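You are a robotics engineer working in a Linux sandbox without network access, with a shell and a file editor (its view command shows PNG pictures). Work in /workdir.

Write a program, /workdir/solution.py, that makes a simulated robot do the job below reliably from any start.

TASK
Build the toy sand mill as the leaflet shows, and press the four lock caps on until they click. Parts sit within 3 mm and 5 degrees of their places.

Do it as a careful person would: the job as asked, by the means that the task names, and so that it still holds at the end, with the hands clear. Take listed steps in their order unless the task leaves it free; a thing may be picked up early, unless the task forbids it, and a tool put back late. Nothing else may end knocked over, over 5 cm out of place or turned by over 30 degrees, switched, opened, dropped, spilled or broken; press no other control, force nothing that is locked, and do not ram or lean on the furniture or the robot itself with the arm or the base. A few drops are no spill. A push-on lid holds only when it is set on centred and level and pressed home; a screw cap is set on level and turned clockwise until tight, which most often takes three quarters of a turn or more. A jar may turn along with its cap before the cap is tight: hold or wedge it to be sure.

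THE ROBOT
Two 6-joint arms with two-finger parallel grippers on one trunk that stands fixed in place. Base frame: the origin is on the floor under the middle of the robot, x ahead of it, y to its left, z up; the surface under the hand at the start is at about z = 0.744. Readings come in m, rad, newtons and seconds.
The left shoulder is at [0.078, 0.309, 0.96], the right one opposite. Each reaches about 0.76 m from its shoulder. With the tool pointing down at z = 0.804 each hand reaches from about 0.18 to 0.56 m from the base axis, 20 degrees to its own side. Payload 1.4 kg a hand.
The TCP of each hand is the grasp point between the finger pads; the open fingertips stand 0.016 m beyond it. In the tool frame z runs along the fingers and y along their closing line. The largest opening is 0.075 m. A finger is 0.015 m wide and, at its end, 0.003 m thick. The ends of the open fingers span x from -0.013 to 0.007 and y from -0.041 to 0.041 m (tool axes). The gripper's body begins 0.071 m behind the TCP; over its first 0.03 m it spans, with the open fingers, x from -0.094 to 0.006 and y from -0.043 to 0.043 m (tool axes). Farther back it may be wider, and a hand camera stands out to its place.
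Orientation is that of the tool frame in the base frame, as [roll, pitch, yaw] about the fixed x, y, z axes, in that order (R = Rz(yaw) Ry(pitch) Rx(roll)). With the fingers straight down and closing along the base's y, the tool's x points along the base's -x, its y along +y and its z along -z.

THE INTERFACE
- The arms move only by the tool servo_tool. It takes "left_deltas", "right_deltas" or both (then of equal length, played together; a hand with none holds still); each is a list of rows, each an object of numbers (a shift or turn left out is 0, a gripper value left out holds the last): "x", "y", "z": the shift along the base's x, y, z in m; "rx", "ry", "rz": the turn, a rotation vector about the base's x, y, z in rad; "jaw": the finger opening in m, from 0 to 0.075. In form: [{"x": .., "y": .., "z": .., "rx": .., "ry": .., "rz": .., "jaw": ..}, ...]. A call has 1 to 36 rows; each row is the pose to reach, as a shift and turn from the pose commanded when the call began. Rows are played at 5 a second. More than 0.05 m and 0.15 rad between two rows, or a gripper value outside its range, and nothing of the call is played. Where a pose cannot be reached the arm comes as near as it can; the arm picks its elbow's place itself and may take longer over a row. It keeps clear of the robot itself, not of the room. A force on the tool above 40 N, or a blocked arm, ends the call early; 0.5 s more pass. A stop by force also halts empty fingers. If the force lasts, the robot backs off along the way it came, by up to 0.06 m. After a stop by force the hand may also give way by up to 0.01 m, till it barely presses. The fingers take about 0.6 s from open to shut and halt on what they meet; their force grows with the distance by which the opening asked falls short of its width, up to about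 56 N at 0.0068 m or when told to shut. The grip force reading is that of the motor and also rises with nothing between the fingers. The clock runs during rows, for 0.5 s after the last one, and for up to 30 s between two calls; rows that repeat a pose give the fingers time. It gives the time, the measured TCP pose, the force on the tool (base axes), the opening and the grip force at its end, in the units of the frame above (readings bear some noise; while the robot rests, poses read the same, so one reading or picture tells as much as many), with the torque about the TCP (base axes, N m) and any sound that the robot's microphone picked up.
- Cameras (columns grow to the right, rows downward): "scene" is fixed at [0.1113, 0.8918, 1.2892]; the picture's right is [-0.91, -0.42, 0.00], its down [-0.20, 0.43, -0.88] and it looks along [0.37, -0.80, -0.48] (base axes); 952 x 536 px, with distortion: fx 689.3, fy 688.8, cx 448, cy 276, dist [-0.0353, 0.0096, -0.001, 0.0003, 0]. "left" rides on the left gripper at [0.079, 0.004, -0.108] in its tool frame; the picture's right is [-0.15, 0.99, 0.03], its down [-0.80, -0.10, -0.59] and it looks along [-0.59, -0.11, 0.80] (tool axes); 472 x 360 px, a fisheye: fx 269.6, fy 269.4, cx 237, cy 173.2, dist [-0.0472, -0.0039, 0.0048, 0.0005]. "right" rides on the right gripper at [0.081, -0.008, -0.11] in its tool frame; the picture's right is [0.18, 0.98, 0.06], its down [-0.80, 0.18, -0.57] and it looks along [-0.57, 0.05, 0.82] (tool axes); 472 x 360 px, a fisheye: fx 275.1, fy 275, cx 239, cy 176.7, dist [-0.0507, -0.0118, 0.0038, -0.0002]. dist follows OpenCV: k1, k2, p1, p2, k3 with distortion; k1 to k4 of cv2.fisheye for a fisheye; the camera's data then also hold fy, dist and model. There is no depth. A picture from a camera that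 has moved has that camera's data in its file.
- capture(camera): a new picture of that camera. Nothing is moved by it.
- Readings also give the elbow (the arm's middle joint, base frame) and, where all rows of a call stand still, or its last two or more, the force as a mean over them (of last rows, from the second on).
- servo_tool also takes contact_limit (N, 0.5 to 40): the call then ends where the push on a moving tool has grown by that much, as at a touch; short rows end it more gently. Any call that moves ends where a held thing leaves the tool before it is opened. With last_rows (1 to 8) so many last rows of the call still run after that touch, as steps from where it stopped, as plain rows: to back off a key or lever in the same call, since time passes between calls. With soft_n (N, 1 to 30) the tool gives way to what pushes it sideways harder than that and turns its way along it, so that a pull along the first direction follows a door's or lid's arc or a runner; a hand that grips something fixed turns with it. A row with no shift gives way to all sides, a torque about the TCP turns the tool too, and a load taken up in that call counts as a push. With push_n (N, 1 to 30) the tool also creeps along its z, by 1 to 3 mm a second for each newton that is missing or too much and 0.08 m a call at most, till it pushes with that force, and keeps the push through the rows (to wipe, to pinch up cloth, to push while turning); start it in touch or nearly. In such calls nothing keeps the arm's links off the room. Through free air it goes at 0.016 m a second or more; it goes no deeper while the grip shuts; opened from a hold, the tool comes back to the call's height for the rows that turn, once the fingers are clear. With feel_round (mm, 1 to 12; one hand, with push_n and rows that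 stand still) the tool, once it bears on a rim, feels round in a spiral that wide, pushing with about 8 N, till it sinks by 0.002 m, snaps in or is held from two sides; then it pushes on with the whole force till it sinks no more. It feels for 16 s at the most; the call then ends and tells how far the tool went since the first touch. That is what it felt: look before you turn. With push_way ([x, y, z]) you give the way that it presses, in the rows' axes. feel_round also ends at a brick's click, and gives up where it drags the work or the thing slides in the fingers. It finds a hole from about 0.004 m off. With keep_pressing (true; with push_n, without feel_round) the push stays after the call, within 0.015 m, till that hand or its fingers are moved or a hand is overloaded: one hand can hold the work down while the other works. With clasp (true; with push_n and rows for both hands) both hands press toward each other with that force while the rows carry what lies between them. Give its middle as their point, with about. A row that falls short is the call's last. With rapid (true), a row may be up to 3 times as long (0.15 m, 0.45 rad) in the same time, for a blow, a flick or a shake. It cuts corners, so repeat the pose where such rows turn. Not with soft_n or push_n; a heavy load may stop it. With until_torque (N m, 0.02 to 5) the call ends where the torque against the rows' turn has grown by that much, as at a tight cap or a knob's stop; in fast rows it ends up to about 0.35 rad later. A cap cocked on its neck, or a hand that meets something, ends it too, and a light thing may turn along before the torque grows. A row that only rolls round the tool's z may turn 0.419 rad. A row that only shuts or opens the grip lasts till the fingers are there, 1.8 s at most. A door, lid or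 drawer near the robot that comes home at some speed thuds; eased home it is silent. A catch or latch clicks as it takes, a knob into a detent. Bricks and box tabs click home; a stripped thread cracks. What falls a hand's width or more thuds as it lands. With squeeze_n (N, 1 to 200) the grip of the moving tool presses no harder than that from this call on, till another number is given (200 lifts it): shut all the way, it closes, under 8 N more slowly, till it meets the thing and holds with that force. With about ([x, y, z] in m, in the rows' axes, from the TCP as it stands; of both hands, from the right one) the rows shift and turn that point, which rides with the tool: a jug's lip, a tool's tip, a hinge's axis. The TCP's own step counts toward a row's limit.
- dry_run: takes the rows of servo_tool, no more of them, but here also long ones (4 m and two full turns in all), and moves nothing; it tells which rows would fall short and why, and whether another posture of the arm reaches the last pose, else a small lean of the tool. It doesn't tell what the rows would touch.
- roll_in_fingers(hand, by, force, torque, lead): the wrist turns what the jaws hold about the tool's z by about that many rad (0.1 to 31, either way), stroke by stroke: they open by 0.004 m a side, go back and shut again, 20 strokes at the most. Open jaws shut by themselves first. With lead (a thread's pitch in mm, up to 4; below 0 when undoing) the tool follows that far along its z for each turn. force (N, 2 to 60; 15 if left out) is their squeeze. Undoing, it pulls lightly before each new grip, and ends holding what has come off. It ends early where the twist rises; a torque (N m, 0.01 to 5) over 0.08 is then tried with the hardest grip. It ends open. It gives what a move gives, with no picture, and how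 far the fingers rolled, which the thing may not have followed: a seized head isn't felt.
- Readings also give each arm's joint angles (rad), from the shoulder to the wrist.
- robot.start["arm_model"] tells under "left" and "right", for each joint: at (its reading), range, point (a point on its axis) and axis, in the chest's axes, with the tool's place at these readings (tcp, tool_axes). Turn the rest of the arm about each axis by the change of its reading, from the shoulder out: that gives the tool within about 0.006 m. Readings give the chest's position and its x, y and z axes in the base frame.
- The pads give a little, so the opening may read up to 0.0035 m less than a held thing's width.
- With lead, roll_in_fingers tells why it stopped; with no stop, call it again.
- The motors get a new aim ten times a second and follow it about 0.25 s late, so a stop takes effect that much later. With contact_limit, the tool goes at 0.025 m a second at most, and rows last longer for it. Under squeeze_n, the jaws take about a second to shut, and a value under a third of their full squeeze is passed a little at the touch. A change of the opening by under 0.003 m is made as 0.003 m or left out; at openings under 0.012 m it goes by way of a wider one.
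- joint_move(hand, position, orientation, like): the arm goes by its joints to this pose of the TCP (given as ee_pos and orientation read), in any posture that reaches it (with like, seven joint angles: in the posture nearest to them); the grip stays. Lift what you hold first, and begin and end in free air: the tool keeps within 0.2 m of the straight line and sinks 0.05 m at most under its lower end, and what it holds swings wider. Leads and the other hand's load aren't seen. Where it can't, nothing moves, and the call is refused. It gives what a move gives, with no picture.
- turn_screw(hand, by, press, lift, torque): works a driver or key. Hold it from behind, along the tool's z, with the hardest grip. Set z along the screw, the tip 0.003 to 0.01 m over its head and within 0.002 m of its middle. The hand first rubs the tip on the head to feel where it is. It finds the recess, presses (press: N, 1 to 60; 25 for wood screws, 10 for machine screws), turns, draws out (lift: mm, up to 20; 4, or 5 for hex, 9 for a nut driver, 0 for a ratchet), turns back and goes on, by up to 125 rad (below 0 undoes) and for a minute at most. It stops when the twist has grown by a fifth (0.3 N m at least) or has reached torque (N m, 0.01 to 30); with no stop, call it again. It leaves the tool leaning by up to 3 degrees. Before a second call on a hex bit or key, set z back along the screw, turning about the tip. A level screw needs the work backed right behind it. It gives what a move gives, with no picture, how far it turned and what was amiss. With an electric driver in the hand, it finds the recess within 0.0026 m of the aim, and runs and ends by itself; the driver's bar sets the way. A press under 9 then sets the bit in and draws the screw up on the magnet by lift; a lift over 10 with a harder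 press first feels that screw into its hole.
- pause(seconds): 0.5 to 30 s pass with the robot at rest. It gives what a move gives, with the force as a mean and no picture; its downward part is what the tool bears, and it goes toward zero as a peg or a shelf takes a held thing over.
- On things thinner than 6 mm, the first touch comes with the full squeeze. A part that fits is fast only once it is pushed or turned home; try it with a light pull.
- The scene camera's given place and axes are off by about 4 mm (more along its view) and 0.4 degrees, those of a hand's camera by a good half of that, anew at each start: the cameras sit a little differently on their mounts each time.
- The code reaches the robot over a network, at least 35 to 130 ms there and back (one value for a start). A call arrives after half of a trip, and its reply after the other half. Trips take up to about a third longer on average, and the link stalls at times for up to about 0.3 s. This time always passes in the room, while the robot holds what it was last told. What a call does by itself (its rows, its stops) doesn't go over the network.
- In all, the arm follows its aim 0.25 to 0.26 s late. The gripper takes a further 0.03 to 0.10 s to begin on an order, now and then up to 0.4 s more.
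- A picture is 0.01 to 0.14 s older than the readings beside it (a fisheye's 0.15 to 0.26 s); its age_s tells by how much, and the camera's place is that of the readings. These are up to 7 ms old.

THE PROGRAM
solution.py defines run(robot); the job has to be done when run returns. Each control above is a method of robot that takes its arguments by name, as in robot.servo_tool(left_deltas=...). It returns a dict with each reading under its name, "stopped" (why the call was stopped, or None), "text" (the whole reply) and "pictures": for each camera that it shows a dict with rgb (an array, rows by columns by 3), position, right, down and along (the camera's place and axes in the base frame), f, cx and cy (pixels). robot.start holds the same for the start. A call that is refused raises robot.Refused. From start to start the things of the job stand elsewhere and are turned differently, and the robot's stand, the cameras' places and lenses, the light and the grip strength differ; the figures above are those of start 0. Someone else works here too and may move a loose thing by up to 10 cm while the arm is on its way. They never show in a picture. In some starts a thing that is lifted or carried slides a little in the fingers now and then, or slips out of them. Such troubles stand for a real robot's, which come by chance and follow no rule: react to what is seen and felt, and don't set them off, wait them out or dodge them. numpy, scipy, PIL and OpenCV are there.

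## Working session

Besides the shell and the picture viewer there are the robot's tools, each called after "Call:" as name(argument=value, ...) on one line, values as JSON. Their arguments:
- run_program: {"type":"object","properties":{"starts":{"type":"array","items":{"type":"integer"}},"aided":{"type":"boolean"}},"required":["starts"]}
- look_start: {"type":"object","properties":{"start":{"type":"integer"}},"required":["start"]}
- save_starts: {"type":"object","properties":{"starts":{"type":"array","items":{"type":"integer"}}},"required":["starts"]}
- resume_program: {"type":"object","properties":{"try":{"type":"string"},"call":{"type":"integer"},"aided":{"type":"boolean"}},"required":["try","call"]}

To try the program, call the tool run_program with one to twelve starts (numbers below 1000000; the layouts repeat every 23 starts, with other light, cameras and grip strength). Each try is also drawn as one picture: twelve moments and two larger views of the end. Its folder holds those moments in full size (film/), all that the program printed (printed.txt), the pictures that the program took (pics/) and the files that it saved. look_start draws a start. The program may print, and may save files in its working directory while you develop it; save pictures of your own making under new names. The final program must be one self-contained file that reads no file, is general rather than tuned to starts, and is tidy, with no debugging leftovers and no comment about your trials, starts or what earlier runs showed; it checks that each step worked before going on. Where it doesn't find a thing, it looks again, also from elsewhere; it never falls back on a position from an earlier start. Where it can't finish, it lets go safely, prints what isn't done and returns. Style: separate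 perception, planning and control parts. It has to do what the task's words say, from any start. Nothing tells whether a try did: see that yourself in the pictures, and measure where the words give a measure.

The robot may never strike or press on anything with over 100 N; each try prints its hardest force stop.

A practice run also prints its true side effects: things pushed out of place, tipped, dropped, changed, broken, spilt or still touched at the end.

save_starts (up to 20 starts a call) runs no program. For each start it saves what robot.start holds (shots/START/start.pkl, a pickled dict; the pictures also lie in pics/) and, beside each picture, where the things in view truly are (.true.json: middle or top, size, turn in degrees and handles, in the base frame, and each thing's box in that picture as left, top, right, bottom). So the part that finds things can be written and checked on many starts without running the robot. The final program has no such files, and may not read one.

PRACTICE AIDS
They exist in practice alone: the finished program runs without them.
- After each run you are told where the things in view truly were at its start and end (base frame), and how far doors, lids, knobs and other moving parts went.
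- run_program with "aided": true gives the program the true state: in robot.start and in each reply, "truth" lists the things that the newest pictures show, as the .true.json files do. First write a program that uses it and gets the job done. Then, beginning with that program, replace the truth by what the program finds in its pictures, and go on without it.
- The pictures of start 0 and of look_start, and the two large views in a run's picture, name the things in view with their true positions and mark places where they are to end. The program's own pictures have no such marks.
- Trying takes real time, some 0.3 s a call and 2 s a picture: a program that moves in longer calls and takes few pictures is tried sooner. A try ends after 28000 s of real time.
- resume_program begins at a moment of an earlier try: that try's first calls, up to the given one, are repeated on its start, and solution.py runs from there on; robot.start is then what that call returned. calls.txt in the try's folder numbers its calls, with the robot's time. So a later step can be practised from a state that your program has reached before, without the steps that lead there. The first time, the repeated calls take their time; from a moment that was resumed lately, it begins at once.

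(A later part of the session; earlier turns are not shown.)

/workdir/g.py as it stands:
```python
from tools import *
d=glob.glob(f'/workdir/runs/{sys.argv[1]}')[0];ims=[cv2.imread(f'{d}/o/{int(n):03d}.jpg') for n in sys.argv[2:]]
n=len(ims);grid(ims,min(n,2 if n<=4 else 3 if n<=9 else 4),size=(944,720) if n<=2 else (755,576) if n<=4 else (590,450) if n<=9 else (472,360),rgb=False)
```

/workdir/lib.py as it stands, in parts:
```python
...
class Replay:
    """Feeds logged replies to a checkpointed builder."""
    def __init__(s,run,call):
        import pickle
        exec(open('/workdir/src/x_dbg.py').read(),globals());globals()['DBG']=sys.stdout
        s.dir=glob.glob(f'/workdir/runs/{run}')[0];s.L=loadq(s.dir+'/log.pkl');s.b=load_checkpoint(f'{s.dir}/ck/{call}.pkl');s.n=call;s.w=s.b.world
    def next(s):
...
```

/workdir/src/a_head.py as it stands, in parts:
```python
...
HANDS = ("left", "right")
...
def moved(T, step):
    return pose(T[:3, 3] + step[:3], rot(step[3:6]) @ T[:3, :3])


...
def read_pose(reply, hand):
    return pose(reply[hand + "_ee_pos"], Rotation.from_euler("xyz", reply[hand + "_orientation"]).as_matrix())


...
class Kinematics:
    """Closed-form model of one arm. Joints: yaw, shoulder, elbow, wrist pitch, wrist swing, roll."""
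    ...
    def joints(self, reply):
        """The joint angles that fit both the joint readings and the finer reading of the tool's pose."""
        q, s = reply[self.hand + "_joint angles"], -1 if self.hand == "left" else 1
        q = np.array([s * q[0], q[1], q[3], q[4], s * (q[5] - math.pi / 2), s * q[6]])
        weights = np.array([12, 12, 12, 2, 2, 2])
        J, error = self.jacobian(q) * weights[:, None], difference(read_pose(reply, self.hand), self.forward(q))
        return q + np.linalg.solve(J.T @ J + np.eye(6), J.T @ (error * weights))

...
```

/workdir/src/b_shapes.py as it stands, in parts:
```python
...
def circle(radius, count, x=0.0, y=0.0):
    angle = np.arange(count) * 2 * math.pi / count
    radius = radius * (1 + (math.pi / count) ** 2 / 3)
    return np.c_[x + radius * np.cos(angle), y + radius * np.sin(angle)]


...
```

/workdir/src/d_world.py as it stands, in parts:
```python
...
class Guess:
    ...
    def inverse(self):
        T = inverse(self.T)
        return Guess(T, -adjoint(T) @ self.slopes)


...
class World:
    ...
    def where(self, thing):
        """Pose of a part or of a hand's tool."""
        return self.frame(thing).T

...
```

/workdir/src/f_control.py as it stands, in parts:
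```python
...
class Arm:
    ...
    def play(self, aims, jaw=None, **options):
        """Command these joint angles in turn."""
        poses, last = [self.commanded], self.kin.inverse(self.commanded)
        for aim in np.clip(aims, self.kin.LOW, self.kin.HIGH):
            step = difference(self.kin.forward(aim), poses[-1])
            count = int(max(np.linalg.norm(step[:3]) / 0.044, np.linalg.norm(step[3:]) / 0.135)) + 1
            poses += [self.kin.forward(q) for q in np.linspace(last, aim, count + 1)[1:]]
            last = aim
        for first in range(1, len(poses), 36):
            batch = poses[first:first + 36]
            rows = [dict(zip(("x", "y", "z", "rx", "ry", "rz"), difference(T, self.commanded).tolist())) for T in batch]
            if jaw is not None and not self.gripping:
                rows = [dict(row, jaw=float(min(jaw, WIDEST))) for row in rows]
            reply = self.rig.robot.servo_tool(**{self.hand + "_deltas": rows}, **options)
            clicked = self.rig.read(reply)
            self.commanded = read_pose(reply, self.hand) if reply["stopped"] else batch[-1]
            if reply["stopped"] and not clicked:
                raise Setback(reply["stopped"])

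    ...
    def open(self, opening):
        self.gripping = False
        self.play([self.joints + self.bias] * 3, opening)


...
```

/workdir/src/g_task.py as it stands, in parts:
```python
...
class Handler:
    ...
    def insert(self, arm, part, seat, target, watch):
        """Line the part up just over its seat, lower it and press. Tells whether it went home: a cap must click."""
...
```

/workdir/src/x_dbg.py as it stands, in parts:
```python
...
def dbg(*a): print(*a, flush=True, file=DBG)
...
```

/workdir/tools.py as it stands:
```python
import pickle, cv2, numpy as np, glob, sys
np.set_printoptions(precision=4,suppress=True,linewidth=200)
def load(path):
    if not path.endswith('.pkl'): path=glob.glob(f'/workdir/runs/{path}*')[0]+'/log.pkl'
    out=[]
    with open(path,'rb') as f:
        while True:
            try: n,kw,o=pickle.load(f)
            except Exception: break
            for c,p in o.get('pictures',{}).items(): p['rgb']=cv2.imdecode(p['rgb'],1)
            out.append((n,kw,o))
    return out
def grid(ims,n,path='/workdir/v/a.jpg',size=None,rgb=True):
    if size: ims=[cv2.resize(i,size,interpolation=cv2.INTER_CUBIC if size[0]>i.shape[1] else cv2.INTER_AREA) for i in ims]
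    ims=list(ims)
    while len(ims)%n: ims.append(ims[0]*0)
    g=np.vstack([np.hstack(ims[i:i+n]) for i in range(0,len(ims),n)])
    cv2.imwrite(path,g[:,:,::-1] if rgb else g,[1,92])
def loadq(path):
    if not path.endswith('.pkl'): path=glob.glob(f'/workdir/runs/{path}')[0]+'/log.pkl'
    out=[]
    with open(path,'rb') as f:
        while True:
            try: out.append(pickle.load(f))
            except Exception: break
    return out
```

```bash
cd /workdir && python3 g.py 010_start19 60 61 87 88 95 96; cat t22.py; python3 t22.py 010_start19 140 146; grep "MOVE" runs/010_start19/dbg.txt | cut -c1-150
```

```text
from lib import *
L=loadq(sys.argv[1]);K={h:Kinematics(h,L[0][2]) for h in HANDS}
for i in range(int(sys.argv[2]),int(sys.argv[3])):
    n,kw,o=L[i]
    if n=='capture': continue
    h='left' if 'left_deltas' in kw else 'right'
    print(i,len(kw.get(h+'_deltas',[])),o['time'],K[h].joints(o),o[h+'_ee_pos'],o[h+'_finger_gap'],o[h+'_grip_force'],o[h+'_force'])
    if str(i) in sys.argv[4:]:
        for r in kw[h+'_deltas']: print('    ',np.array(list(r.values())))
141 24 252.4 [0.1612 1.2542 0.424  1.3022 0.2933 0.9511] [0.59, 0.3723, 0.831] 0.0295 0.1 [-1.6, 0.1, 0.7]
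143 8 254.8 [0.174  1.2422 0.628  1.1241 0.2968 0.9576] [0.5868, 0.3782, 0.7856] 0.0294 0.2 [5.3, 2.3, 5.1]
145 9 257.8 [0.1695 1.2672 0.4192 1.3109 0.2944 0.9492] [0.5866, 0.376, 0.8255] 0.0295 0.0 [-5.2, 0.1, -0.2]
MOVE short left tilt 20 width 9 fit cost 0.4 [499.1 -24.  749.8] -> [454.4 116.4 760.9] call 24 wall 59 cpu 12
MOVE short left tilt 30 width 18 fit cost 3.0 [628.5 171.5 751.1] -> [520.9 113.3 762.2] call 56 wall 125 cpu 15
MOVE big left tilt 10 width 31 fit cost 1.0 [327.  203.3 784.2] -> [488.3 114.8 802.4] call 90 wall 182 cpu 18
MOVE tall left tilt 20 width 9 fit cost 0.4 [487.5 287.4 752. ] -> [455.  116.9 817. ] call 113 wall 229 cpu 20
MOVE tall left tilt 20 width 9 fit cost 1.8 [598.2 372.8 752.1] -> [521.7 112.5 817.2] call 140 wall 294 cpu 22
MOVE tall left tilt 20 width 18 fit cost 2.8 [597.2 370.4 752.4] -> [521.7 112.5 817.2] call 145 wall 304 cpu 24
MOVE small left tilt 55 width 8 relay cost 8.4 [709.4 338.4 776.5] -> [530.  340.  776.5] call 173 wall 354 cpu 26
MOVE small left tilt 20 width 31 fit cost 2.0 [529.1 340.6 776.1] -> [488.9 114.8 866.4] call 188 wall 376 cpu 27
MOVE small left tilt 22 width 32 relay cost 4.0 [492.2 116.6 932.8] -> [560. 310. 777.] call 269 wall 561 cpu 32
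MOVE small left tilt 20 width 31 fit cost 1.8 [561.3 307.2 777.8] -> [487.9 114.6 867. ] call 275 wall 574 cpu 32
MOVE deck left tilt 20 width 46 fit cost 0.0 [323.2  45.2 753. ] -> [488.2 114.4 898.1] call 299 wall 621 cpu 34
MOVE cap right tilt 30 width 18 fit cost 1.5 [ 588.  -200.3  752.9] -> [452.7  80.6 902.9] call 327 wall 672 cpu 38
MOVE cap right tilt 38 width 18 fit cost 2.2 [591.2 -71.4 752.1] -> [518.6  75.5 902.5] call 364 wall 751 cpu 43
MOVE cap left tilt 45 width 18 fit cost 3.2 [ 449.5 -223.3  751.8] -> [523.9 149.6 902.1] call 407 wall 839 cpu 48
MOVE cap left tilt 45 width 18 fit cost 2.9 [ 302.7 -321.8  751.7] -> [457.7 153.7 901.8] call 439 wall 911 cpu 51
MOVE hopper right tilt 45 width 2 fit cost 1.8 [ 663.6 -206.4  751.8] -> [487.8 115.1 902.3] call 465 wall 974 cpu 53
MOVE sieve right tilt 20 width 15 relay cost 2.5 [ 421.3 -289.8  751.9] -> [350.  -20.  751.9] call 497 wall 1022 cpu 56
MOVE sieve right tilt 20 width 15 relay cost 2.5 [ 373.2 -375.4  751.9] -> [380.  -50.  751.9] call 512 wall 1047 cpu 60
MOVE sieve left tilt 20 width 15 fit cost 0.3 [383.2 -49.3 752. ] -> [486.7 114.2 946.9] call 528 wall 1068 cpu 61
```

View /workdir/v/a.jpg

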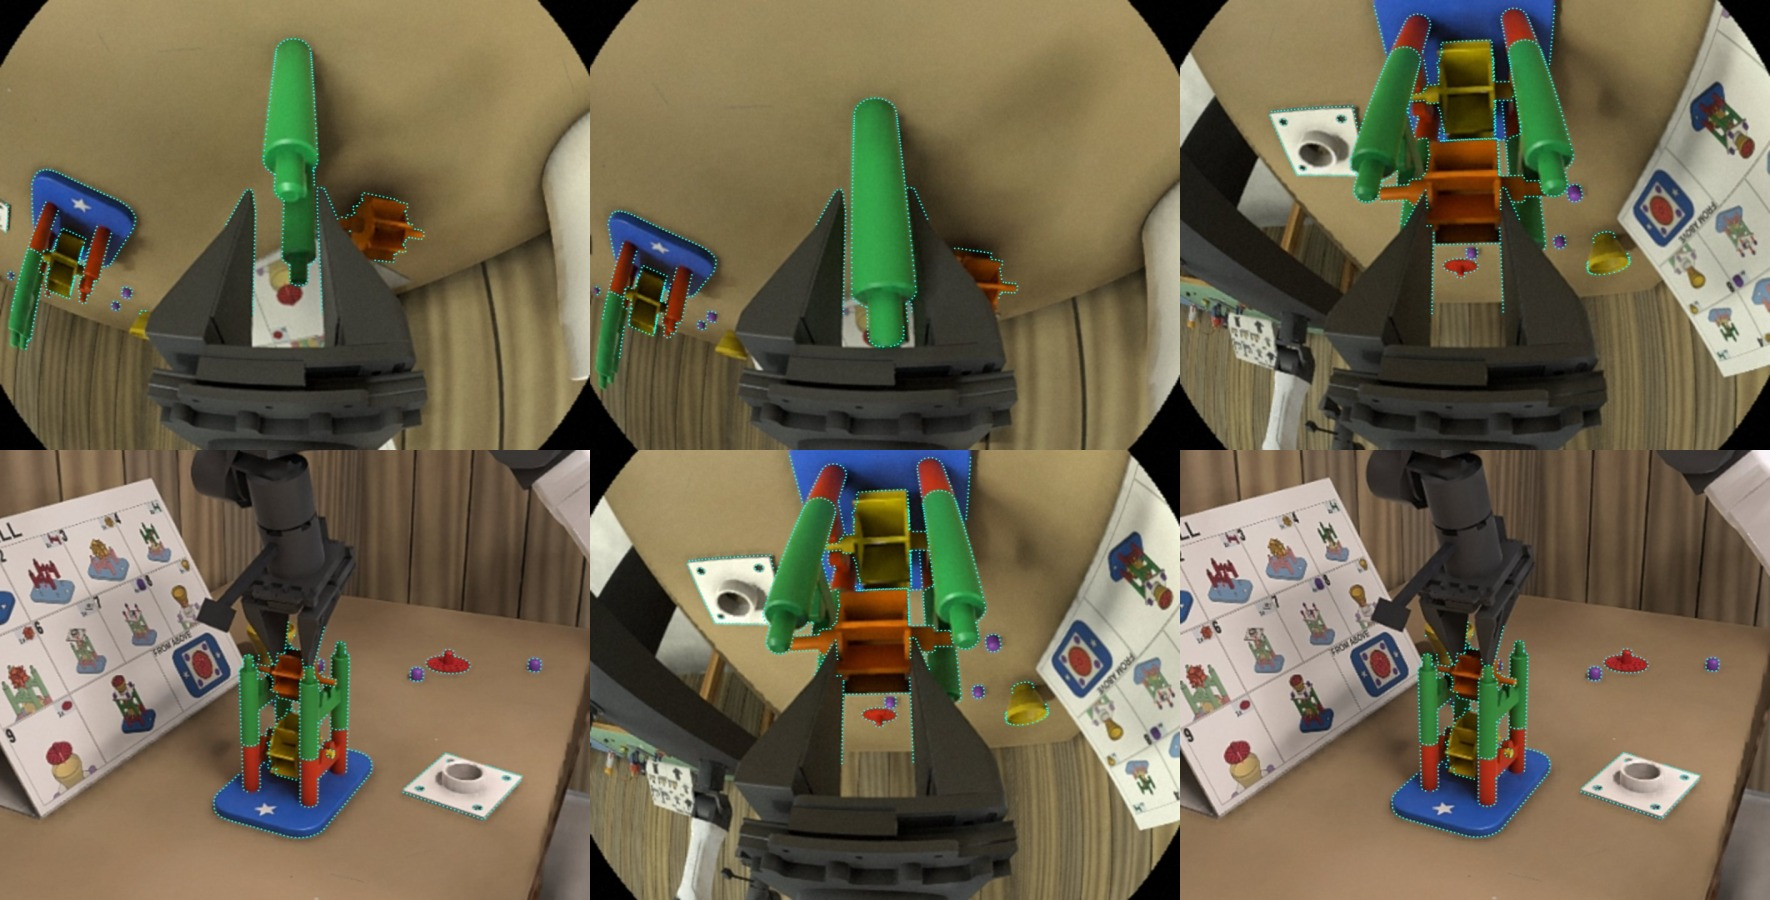

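```bash
cd /workdir && cat > att.py <<'EOF'
import glob,sys,re
for d in sorted(glob.glob(f'/workdir/runs/{sys.argv[1]}*')):
    out=[];n=0
    for l in open(d+'/dbg.txt'):
        if l.startswith('MOVE'):
            w=l.split();out.append([w[1][:2]+w[2][0].upper()+w[4]+{'fit':'','relay':'>','slide':'~'}[w[7]],0,''])
        elif l.startswith('   in ['): out[-1][1]+=1
        elif l.startswith('SETBACK') and out: out[-1][2]+='!'
        elif 'ABSENT' in l: out[-1][2]+='A'
        elif 'thud' in l: out[-1][2]+='T'
        elif l.startswith(('DONE','NOT DONE','END','Traceback')): out.append([l.strip(),0,''])
    print(d.split('start')[1],' '.join(a+(':%d'%b if b>1 else '')+c for a,b,c in out))
EOF
python3 att.py 010; cat > /tmp/k.py <<'EOF'
import sys; sys.path.insert(0,'/workdir')
from lib import *
np.set_printoptions(precision=4,suppress=True)
R=Replay('010_start19',140);arm=R.b.rig.arms['left'];C=arm.commanded
np.set_printoptions(precision=4,suppress=True)
for i in (141,143):
    n,kw,o=R.L[i]
    for r in kw['left_deltas'][-9:]:
        T=moved(C,np.array([r[k] for k in ('x','y','z','rx','ry','rz')]));print(arm.kin.inverse(T),T[:3,3])
    C=T;print('->',arm.kin.joints(o),o['left_ee_pos'],[l for l in o['text'].split('\n') if 'allow' in l or 'short' in l])
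EOF
python3 /tmp/k.py
```

```text
1 shL30 shL30A biR45> biR20 taL20 taL20 smL55> smR20! smR45 deR20 caR20:2 caR30 caR20 caR20 hoR50 siR30!!!!!!!!!! NOT DONE ['hopper sieve'] [] END wall 1195 cpu 95
11 taR30> shR38 shR64>! shR68> shR20 biR60> biR20 taR20 taR20 smR30> smR20 deR20 caR30 caR30 caR20 caR20 hoR30 siR30!!!!!!!!!! NOT DONE ['hopper sieve'] [] END wall 1138 cpu 92
16 baL30~ deR0~ deR0~ deR0~ deR0~ shL20> shR30 shL10> shR30 biR30 taL30 taL20> taR30 smL20> smR30 deR55>A deL38:6! deL45> deL38 caR30:6 caR30:2 caR45:4 caR38 hoR38 siR38 DONE [] ['lock cap', 'lock cap', 'sand hopper'] END wall 1804 cpu 126
17 caR0~ shL30 shL30 biR20 taL20 taL20 smL20 deL45 caL38 caR38 caR20 caR50 hoR38 siR38! siR38:2!!!!!!!!! NOT DONE ['hopper sieve'] ['lock cap'] END wall 1267 cpu 103
19 shL20 shL30:2 biL10 taL20 taL20! taL20 smL55> smL20:6! smL22> smL20 deL20 caR30:2 caR38 caL45 caL45 hoR45 siR20>! siR20> siL20 DONE [] [] END wall 1173 cpu 64
2 shL10 shL30 biL20 taL20:2 taL20 smL20:2 deR50 caL30 caL30 caL38 caR45:6! caR46> caL20 hoL30 siL30 DONE [] [] END wall 1350 cpu 63
5 shL20 shL38 biR20> biL20 taL20 taL30 smR20> smL30 deL20 caL20 caL30 caR50 caR38 hoL30 siL30 DONE [] [] END wall 860 cpu 52
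8 shL20 shL30> shL20 biR60> biR20 taL20 taL20 smR45> smL20 deR30 caL30 caR30:2 caR20 caR30 hoL20! hoL20 siR38!!!!!!!!!! NOT DONE ['hopper sieve'] [] END wall 1136 cpu 90
[0.157  1.0751 0.4298 1.3459 0.2862 0.9704] [0.5941 0.3724 0.9209]
[0.1567 1.1137 0.4315 1.3402 0.2852 0.9439] [0.5925 0.3714 0.9005]
[0.1564 1.1528 0.4326 1.3317 0.2843 0.9438] [0.5916 0.3713 0.8803]
[0.1561 1.1926 0.3941 1.3207 0.2835 0.9438] [0.5981 0.3723 0.8706]
[0.1559 1.2334 0.3918 1.3076 0.2828 0.9437] [0.5976 0.3722 0.8502]
[0.1558 1.2535 0.4334 1.2958 0.2825 0.9436] [0.5896 0.371  0.8289]
[0.1558 1.2644 0.4353 1.2895 0.2823 0.9436] [0.5893 0.3709 0.8228]
[0.1557 1.2699 0.4362 1.2863 0.2822 0.9436] [0.5892 0.3709 0.8198]
[0.1557 1.2699 0.4362 1.2863 0.2822 0.9436] [0.5892 0.3709 0.8198]
-> [0.1612 1.2542 0.424  1.3022 0.2933 0.9511] [0.59, 0.3723, 0.831] ["left joints allow a turn about the tool's z of: [1.047, 0.0]"]
[0.1676 1.2243 0.4371 1.2892 0.3049 0.9617] [0.5943 0.3748 0.8434]
[0.1705 1.2099 0.4762 1.2554 0.3086 0.9655] [0.596  0.3761 0.841 ]
[0.1718 1.2062 0.5056 1.2282 0.3093 0.9666] [0.5967 0.3768 0.8356]
[0.1731 1.2047 0.5304 1.2033 0.3101 0.9678] [0.5974 0.3776 0.8301]
[0.1744 1.2711 0.5518 1.1801 0.3108 0.9689] [0.5882 0.3766 0.7903]
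[0.1757 1.2728 0.5705 1.1582 0.3116 0.97  ] [0.5885 0.3772 0.7848]
[0.177  1.2756 0.5868 1.1376 0.3123 0.9712] [0.5889 0.3779 0.7793]
[0.177  1.2756 0.5868 1.1376 0.3123 0.9712] [0.5889 0.3779 0.7793]
-> [0.174  1.2422 0.628  1.1241 0.2968 0.9576] [0.5868, 0.3782, 0.7856] ["left joints allow a turn about the tool's z of: [1.047, -0.349]"]
```

```bash
cd /workdir && cat > mv.sh <<'EOF'
#!/bin/bash
# mv.sh run n [exclude] : the n-th move's log
awk -v n=$2 '/^MOVE/{k++} k==n' runs/$1/dbg.txt | grep -Ev "${3:-^$}" | sed 's/  */ /g; s/array//g' | cut -c1-${W:-160}
EOF
chmod +x mv.sh; ./mv.sh 010_start2 11 "settle|pic"; ./mv.sh 010_start16 17 "settle|pic"; ./mv.sh 010_start16 20 "settle|pic"; for i in 1 2 3 4 5; do ./mv.sh 010_start16 $i "settle|pic"; done
```

```text
MOVE cap right tilt 45 width 19 fit cost 2.7 [661.4 -79.1 737.6] -> [512. 140.5 896.3] call 355 wall 742 cpu 44
 seen [ 2.3 -0.3 1.6 -1.5 -8.3 -11.6]
 gap 17.2 of 18.5
 in hand [ -0.6 0.1 -0.5 1.3 -32.6 -2.3] gap 17.2
 seen [-1.2 1.5 3.2 -3. 18.2 7.1]
 seen [ -1.6 -3.7 -3.9 -29.9 25.2 -18.1]
 seen [ 0.3 -0.4 -0.2 -8.2 26.1 -37.2]
 in [ -1.7 -1.6 -1. -16.4 18.4 -3.5] [-3.5 -4.1 -0.1]
 push 6 [ -4. -3.3 -1.4 -24.9 26.9 -0.9] [-2.7 -3. -0.2]
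 seen [ -0.8 -0.6 -4.5 -36.5 31.7 0.8]
 seen [ -1. -0.2 4.1 -37.1 35.5 1.1]
 seen [ 1.6 2.5 2.9 -24.2 27.8 -2.1]
 seen [ -1.9 0.1 3.6 -36.3 40.1 4. ]
 in [ -1.2 0.4 -2.1 -16.8 38.4 -34.6] [-0.5 1.2 0.8]
 push 6 [ -3.8 -1.2 1.8 -21.9 45.7 -33.3] [-2.4 -3.6 -0.4]
 seen [ -1.1 -1. 4.5 -44.5 41.1 1. ]
 seen [ -3.6 -3.1 -11. -64.5 60.5 2.1]
 seen [ -1.8 -1.5 8.1 -46.4 39.9 2.3]
 seen [ -2.9 -2.3 -7.5 -59.1 55.3 0.4]
 in [ -2.9 -1.6 1.3 -39.3 38.1 2.9] [-3.7 -4.2 1. ]
 push 6 [ -6.1 -4.7 0.5 -51.7 51.7 2.7] [-2. -0.5 1.6]
 seen [ -2.3 -1.6 -0.1 -60.6 60.4 1.2]
 seen [ -1. -0.9 -3.6 -60.3 56.2 -3.3]
 seen [ -0.4 -0.4 6. -50.7 46.1 -4. ]
 seen [ 0.5 0.5 -0.8 -56. 51.6 -4.6]
 in [ -5.2 -4. -6.2 -65.8 66.2 0.9] [-3.3 -3.1 0.5]
 seen [ -1.5 0.2 5.4 -53.3 48.7 -7.2]
 seen [ -3.5 -0.5 -0.8 -65.6 62.4 -0.3]
 seen [ -3.7 -1.8 3.8 -64.7 57. -4.3]
 seen [ -3.2 0.4 -0. -61.9 62.2 -0.6]
 in [ -4.3 -1.6 -6.8 -59.7 64.7 4.4] [-0.5 -0.6 1. ]
 seen [ -4.2 -3.7 -19.3 -91.6 88.3 0.8]
 seen [ -2.7 -2.3 -0.9 -71.6 69.2 1.4]
 seen [ -0.5 -0.3 3.7 -58.2 58.2 -1.8]
 seen [ -0.1 -0.7 4.5 -59.3 57. -1.2]
 in [ -1.8 -2.7 -5.1 -59.5 60.1 -3.5] [-1.8 -1.9 -1. ]
 push 6 [ -1.6 -1.9 1.4 -53.9 56.4 -1.4] [-3.9 -3.6 -1. ]
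 push 14 [ -3.3 -2.7 0.1 -56.3 60.4 -0.4] [2.9 2.4 5.6]
SETBACK the lock cap doesn't go in
MOVE deck left tilt 38 width 46 fit cost 1.2 [465.8 158.5 735.9] -> [579.1 -50.3 881.8] call 366 wall 750 cpu 85
 seen [-0.7 0.3 -3.2 -6.4 -1.6 -2.8]
 gap 45.5 of 45.8
 in hand [ 1.1 0. -0.4 10.6 1.3 3. ] gap 45.5
 seen [ 2.8 -0.1 1.4 -12.8 2.5 56.1]
 seen [ 0.4 0.2 0.2 8.9 10.4 14.6]
 in [ -4.6 2.8 -13.9 24.2 25. 1.9] [-3.5 2. 2.8]
 seen [ 2.7 1.2 2.1 14.9 -18.2 18.9]
 seen [ 3. 2.2 0.1 25.1 -18. 12.7]
 seen [ 2.1 0.5 1.5 23.8 -15.5 -2.6]
 seen [ 1.5 -0.3 1. 16.6 -9.5 2.7]
 in [ -6. 4.1 -13.9 31. 10.3 3.6] [-4.8 2. 1.6]
 seen [ 6.3 2.5 0.9 18.3 -34.8 -98.4]
 seen [ 2.6 0.4 -1.6 -24.8 -5.2 78.4]
 seen [ 1.8 2.3 -0.2 9. -7.3 20.3]
 seen [ 2.2 1.7 -1.7 11.6 -7.5 14.3]
 in [-10.1 7.4 -9.6 35.6 44. -9.1] [ 2.3 -3.4 4.4]
 seen [ 3.3 2.1 2.7 11.2 -17.3 26.4]
 seen [ 0.7 1.5 0.4 17. -6. 3.8]
 seen [ 2.4 1.6 -3.2 20.8 -10.7 5.4]
 seen [ 3.7 2.2 1.1 18.3 -20.3 12.1]
 in [ -6.2 4.2 -12.9 26.4 15.7 2.2] [ 0.9 -0.9 0.9]
 regain tall
 seen [ -0.3 1.5 0.9 3. -4.1 -59.7]
 seen [ 1.4 1.7 -2.8 -11.1 3.6 0.9]
 seen [ 2.7 1.7 -1.4 -7.9 -11.2 -0.3]
 seen [ 4.9 -0.1 1.4 -20.2 -22.1 13.6]
 in [ -4.5 10.7 -15.8 32.6 47.9 4.9] [ 4.5 -4.3 3.2]
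 regain tall
 seen [ 4.5 7.2 -17.3 31.6 -0.2 -44.7]
 seen [ 0.1 -1.3 -1.7 -8. 11.1 37. ]
 seen [ 1.8 -1.9 3. 6.7 -5.5 -8.1]
 seen [ 2.8 0.4 2. 11.1 -11.9 12.2]
 in [ -7.4 3.6 -13. 23.8 20.5 -3.9] [-5.9 3.8 1.9]
SETBACK the top deck doesn't go in
MOVE cap right tilt 30 width 18 fit cost 1.0 [ 484. -207.8 737.1] -> [532.5 -55.8 888.1] call 566 wall 1092 cpu 101
 seen [-2.1 0.6 -4.8 2.5 4.9 -1.1]
 gap 16.1 of 17.6
 in hand [ 0.4 -0.1 -0.8 2.5 -29.8 0.2] gap 16.1
 seen [ 2.6 -0. 1.9 -5.6 -8.3 13.4]
 seen [-0. -0.3 -0.1 -4.6 8.9 -4.5]
 in [-1.7 -0.6 -6.9 -3.4 9. -8. ] [-2.1 -0.5 1.9]
 push 6 [-0.8 -0.5 -6. -2.5 9.4 -8.3] [-1.9 -1.1 4.7]
 seen [-0.6 -0.1 -2.9 -1.6 9.7 -2.8]
 in [-4.5 -1.6 -8. -4.4 14.5 -3.6] [-2.8 -1.8 1.9]
 seen [ 0. 0.7 0.7 -3.1 6.4 -7. ]
 in [-2.9 -0.6 -6.8 -5.3 8.4 -1.5] [-2.1 -1.5 1.4]
 push 6 [-2.7 0.4 -6.4 -3.9 7.9 -1. ] [0.5 0.2 4.3]
 seen [ 0. 0.7 0.5 5.2 11.5 -9. ]
 in [-3.8 -2.2 -7.5 -2.9 18.4 -3.6] [-0.3 -0.8 1.4]
 seen [1. 1.5 0.4 0.2 4. 2.5]
 seen [ 0.1 -1.1 0.3 -23.1 3.8 40.6]
 seen [ 0.6 0.4 0.7 -17.7 7.1 24.7]
 in [ -3.3 -0.9 -8. -22.9 17.4 25.5] [-0.8 -0.8 2.5]
 push 6 [ -3.8 -1. -8. -23.9 20.3 26.1] [ 0.2 -0.2 6.1]
 seen [-0.1 0.5 -0.1 -1.7 1. 0.4]
 in [-1.9 -0.3 -6.1 -0.6 -2.2 3.8] [-5. -1.9 1.6]
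 !! 649 ['heard: snap']
 push 6 [ 0.3 0.6 -0.3 6.4 -12.1 2.2] [-3.5 -0.8 -1.8]
 RESULT [-46.6 -58. 0. 6.8 -4.9 520.6] [0.4 0.1 0.5]
 TRUTH [ 38.9 -34.9 164.1] z [155.8 172.3] yaw -85.0 tilt 0 base [0.566, -0.033, 0.743] -129.0
MOVE base left tilt 30 width 10 slide cost 3.1 [605.6 -32.5 735.5] -> [574.2 -47.9 735.5] call 24 wall 84 cpu 35
 seen [ 4.5 0.2 1. -9.2 -10.4 12.3]
 gap 8.5 of 9.5
 slid [ 9.5 1.4 -1.9 1.7 2. 125.7]
MOVE deck right tilt 0 width 0 slide cost 1.5 [ 800.5 -215.1 733.7] -> [ 750.8 -220.8 733.7] call 39 wall 118 cpu 38
 seen [ 0.3 0.3 -0.3 1.5 -4.9 0.1]
 regain deck
 slid [ 34.9 9.9 -0. 2.4 5.2 205.3]
MOVE deck right tilt 0 width 0 slide cost 1.2 [ 785.7 -210.9 733.7] -> [ 736. -217. 733.7] call 50 wall 146 cpu 42
 seen [-1.5 2.6 -0.1 0.8 -3.4 4.3]
 regain deck
 slid [49.1 6.7 -0.4 10.3 2.1 4.9]
MOVE deck right tilt 0 width 0 slide cost 1.2 [ 785.1 -210.3 733.3] -> [ 735.5 -216.4 733.3] call 60 wall 167 cpu 47
 seen [ 0.9 1.1 -0.5 0.8 -8.6 0. ]
 regain deck
 slid [47.6 5.5 0.7 -1.6 -5.4 -0.2]
MOVE deck right tilt 0 width 0 slide cost 1.1 [ 783.1 -210.9 734. ] -> [ 733.5 -217. 734. ] call 72 wall 190 cpu 51
 seen [ 0.6 1.6 0.2 0.6 -5.2 2.7]
 regain deck
 slid [27.4 4.1 -0. -0.4 -3.7 62.5]
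```

```bash
cd /workdir && cat > t25.py <<'EOF'
from lib import *
# commanded vs reached joints for every servo call
rows=[]
for d in sorted(glob.glob('runs/010*')):
    L=loadq(d+'/log.pkl');K={h:Kinematics(h,L[0][2]) for h in HANDS};C={h:read_pose(L[0][2],h) for h in HANDS};Q={h:K[h].joints(L[0][2]) for h in HANDS}
    for i,(n,kw,o) in enumerate(L):
        if n!='servo_tool': continue
        h='left' if 'left_deltas' in kw else 'right';r=kw[h+'_deltas'][-1]
        T=moved(C[h],np.array([r[k] for k in ('x','y','z','rx','ry','rz')]));q=K[h].joints(o)
        if not o['stopped']: rows.append(np.r_[int(d.split('start')[1]),i,h=='right',K[h].inverse(T),q,Q[h],len(kw[h+'_deltas'])])
        C[h]=read_pose(o,h) if o['stopped'] else T;Q[h]=q
A=np.array(rows);np.save('/tmp/A.npy',A)
import matplotlib;matplotlib.use('Agg');import matplotlib.pyplot as plt
f,ax=plt.subplots(3,1,figsize=(16,13));c,q,q0=A[:,3:9],A[:,9:15],A[:,15:21]
for k,j in enumerate((1,2,3)):
    mv=q[:,j]-q0[:,j];ax[k].scatter(c[:,2],(c-q)[:,j]*1000,c=np.where(mv>0.003,'r',np.where(mv<-0.003,'b','y')),s=6);ax[k].grid();ax[k].set_ylim(-70,70);ax[k].set_title('joint %d cmd-actual'%j)
plt.tight_layout();plt.savefig('v/a.jpg')
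EOF
python3 t25.py
```

```text
Traceback (most recent call last):
  File "/workdir/t25.py", line 13, in <module>
    import matplotlib;matplotlib.use('Agg');import matplotlib.pyplot as plt
    ^^^^^^^^^^^^^^^^^
ModuleNotFoundError: No module named 'matplotlib'
```

View /workdir/v/a.jpg

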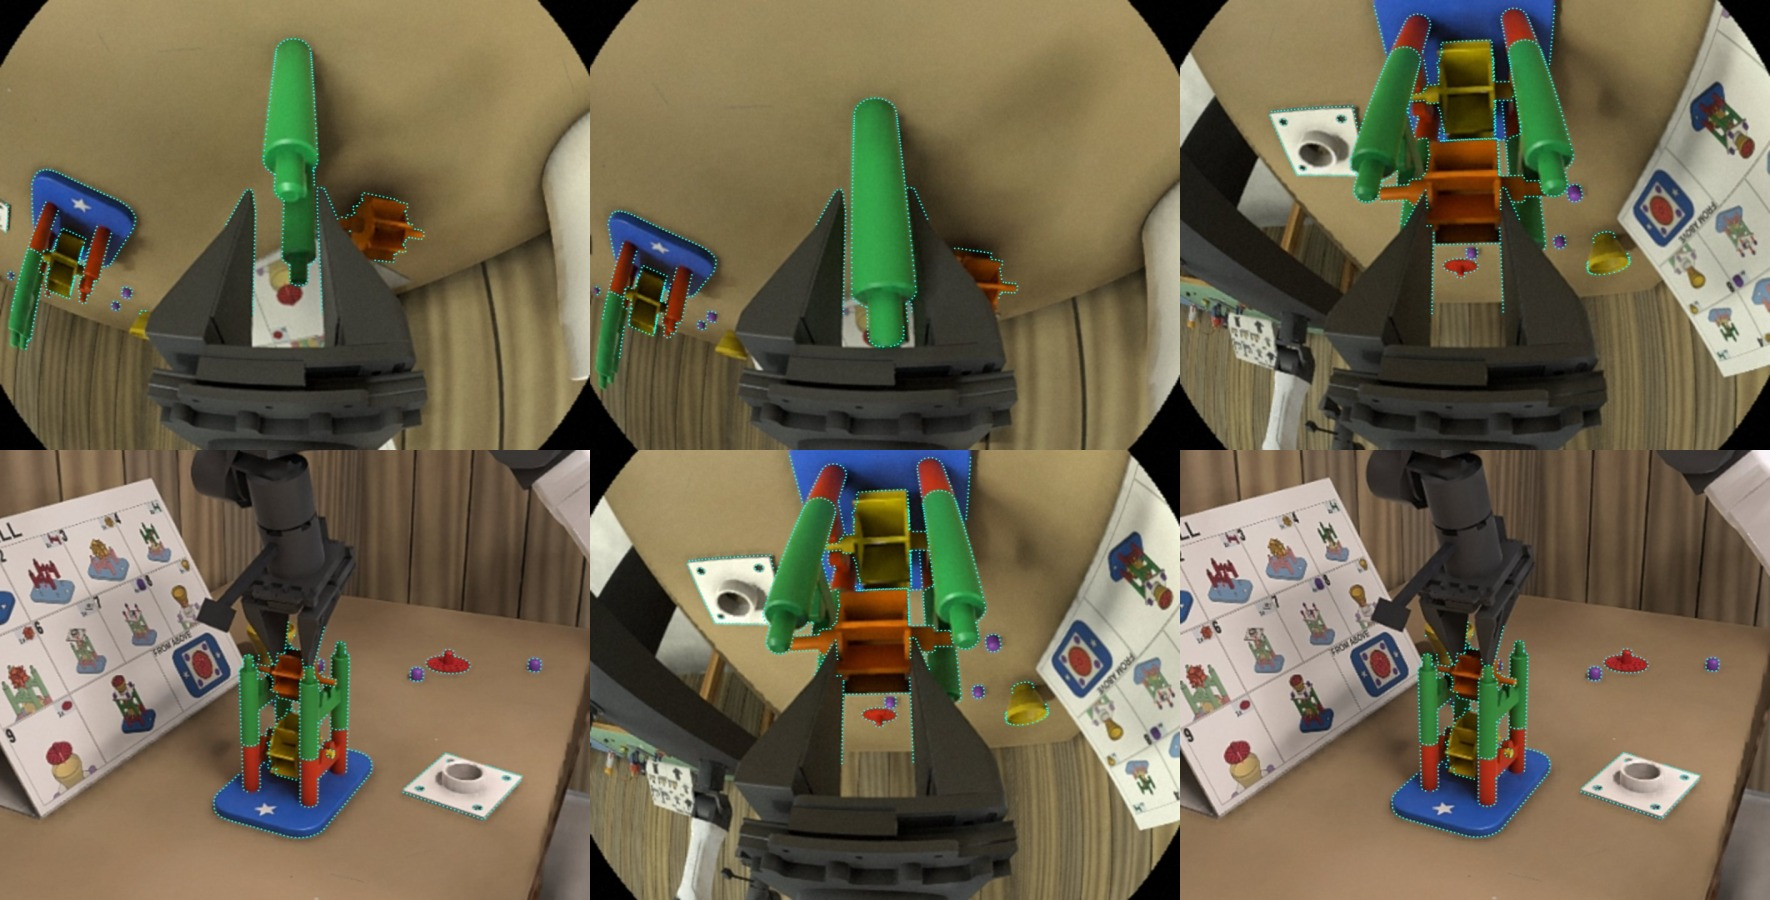

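```bash
cd /workdir && cat > plot.py <<'EOF'
import numpy as np,cv2
def scatter(x,y,col,xl,yl,xs,ys,title,W=1600,H=400):
    im=np.full((H,W,3),255,np.uint8);X=lambda v:int((v-xl[0])/(xl[1]-xl[0])*W);Y=lambda v:int(H-(v-yl[0])/(yl[1]-yl[0])*H)
    for v in np.arange(xl[0],xl[1],xs): cv2.line(im,(X(v),0),(X(v),H),(210,210,210));cv2.putText(im,'%.2g'%v,(X(v)+2,H-4),0,0.45,0)
    for v in np.arange(yl[0],yl[1],ys): cv2.line(im,(0,Y(v)),(W,Y(v)),(210,210,210));cv2.putText(im,'%.3g'%v,(2,Y(v)-2),0,0.45,0)
    for a,b,c in zip(x,y,col): cv2.circle(im,(X(a),Y(b)),2,c,-1)
    cv2.putText(im,title,(W//2,20),0,0.7,0,2);return im
EOF
sed -i '/matplotlib/,$d' t25.py; cat > /tmp/p.py <<'EOF'
import sys; sys.path.insert(0,'/workdir')
from plot import *
A=np.load('/tmp/A.npy');c,q,q0=A[:,3:9],A[:,9:15],A[:,15:21];ims=[]
for j in (1,2,3):
    mv=q[:,j]-q0[:,j];ims.append(scatter(c[:,2],(c-q)[:,j]*1000,[(0,0,255) if m>.003 else (255,0,0) if m<-.003 else (0,200,200) for m in mv],(0.3,2.4),(-60,60),0.1,20,'joint %d'%j))
cv2.imwrite('/workdir/v/a.jpg',np.vstack(ims))
EOF
python3 /tmp/p.py; python3 t22.py 010_start2 366 385; python3 t22.py 010_start16 378 400
```

```text
368 28 608.0 [0.8364 1.106  0.3869 0.8583 0.2506 0.3209] [0.5067, 0.1534, 0.9597] 0.0172 54.8 [-1.0, -1.7, 0.6]
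371 6 610.2 [0.8418 1.1402 0.4096 0.811  0.2587 0.3178] [0.5092, 0.1592, 0.9366] 0.0172 54.9 [0.8, 0.0, 1.4]
372 5 611.8 [0.8398 1.1113 0.4661 0.8011 0.2668 0.3315] [0.5073, 0.1539, 0.9345] 0.0172 55.0 [0.7, 1.8, -1.9]
373 4 613.2 [0.8388 1.1117 0.4627 0.801  0.2674 0.3154] [0.5085, 0.1532, 0.9356] 0.0172 54.8 [-0.2, 0.3, -0.3]
376 4 615.0 [0.8378 1.1024 0.4684 0.804  0.2558 0.3059] [0.507, 0.1529, 0.9385] 0.0172 55.1 [1.6, 2.1, -0.5]
377 4 616.4 [0.8372 1.1037 0.4754 0.7869 0.2541 0.3271] [0.5083, 0.1555, 0.9373] 0.0172 54.9 [2.5, 3.0, 1.0]
378 4 617.8 [0.8359 1.0774 0.5167 0.7866 0.2546 0.331 ] [0.5054, 0.1511, 0.9378] 0.0172 54.7 [4.8, 5.2, 1.4]
379 4 619.2 [0.8363 1.1073 0.4604 0.787  0.2389 0.2995] [0.509, 0.1574, 0.9405] 0.0172 55.1 [-4.4, -4.5, -1.0]
382 5 621.3 [0.8367 1.1096 0.4608 0.8009 0.2409 0.2765] [0.5075, 0.1543, 0.937] 0.0172 55.3 [-1.7, -2.1, 1.0]
380 6 753.2 [-0.6326  0.9045  0.8142  0.6861 -0.243  -0.3194] [0.5663, -0.0383, 0.9415] 0.0455 53.2 [5.6, -4.7, 0.2]
381 4 754.5 [-0.6334  0.9069  0.8152  0.6703 -0.2409 -0.3162] [0.5682, -0.0405, 0.9417] 0.0455 52.9 [3.5, -3.8, 0.7]
382 4 755.9 [-0.6346  0.9068  0.8205  0.6659 -0.242  -0.3079] [0.5679, -0.0406, 0.9403] 0.0455 53.1 [1.9, -2.7, 1.6]
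383 4 757.3 [-0.6349  0.9054  0.8156  0.6727 -0.2413 -0.294 ] [0.5675, -0.04, 0.9421] 0.0455 52.7 [1.7, -1.8, -0.5]
386 4 759.1 [-0.6345  0.9076  0.8153  0.6656 -0.2628 -0.3488] [0.5701, -0.0399, 0.9424] 0.0455 52.6 [0.7, -2.5, 0.1]
389 8 761.6 [-0.6337  0.9154  0.8223  0.6357 -0.2666 -0.3607] [0.5743, -0.0422, 0.9392] 0.0455 53.0 [-3.5, 2.0, 2.8]
390 6 763.4 [-0.6275  0.9304  0.7371  0.7199 -0.2565 -0.3547] [0.5737, -0.0388, 0.9515] 0.0455 52.8 [-5.3, 3.8, -2.4]
393 5 765.3 [-0.6321  0.9471  0.728   0.731  -0.2687 -0.3608] [0.5724, -0.0392, 0.9439] 0.0455 52.9 [-1.2, 1.1, -0.5]
394 5 766.9 [-0.63    0.9578  0.7288  0.7285 -0.2595 -0.3595] [0.5724, -0.0394, 0.9373] 0.0455 52.5 [-4.3, 3.3, -1.0]
395 4 768.3 [-0.6288  0.9536  0.7262  0.7301 -0.2481 -0.3586] [0.5721, -0.0406, 0.9404] 0.0455 52.5 [-0.8, 1.4, -2.2]
396 4 769.7 [-0.6284  0.9525  0.7263  0.7313 -0.2498 -0.3672] [0.5721, -0.0403, 0.9409] 0.0455 52.4 [1.0, 0.3, -1.2]
397 4 771.0 [-0.6298  0.9508  0.7259  0.7367 -0.2472 -0.3671] [0.5706, -0.0408, 0.9413] 0.0455 52.4 [0.6, 0.2, -1.0]
```

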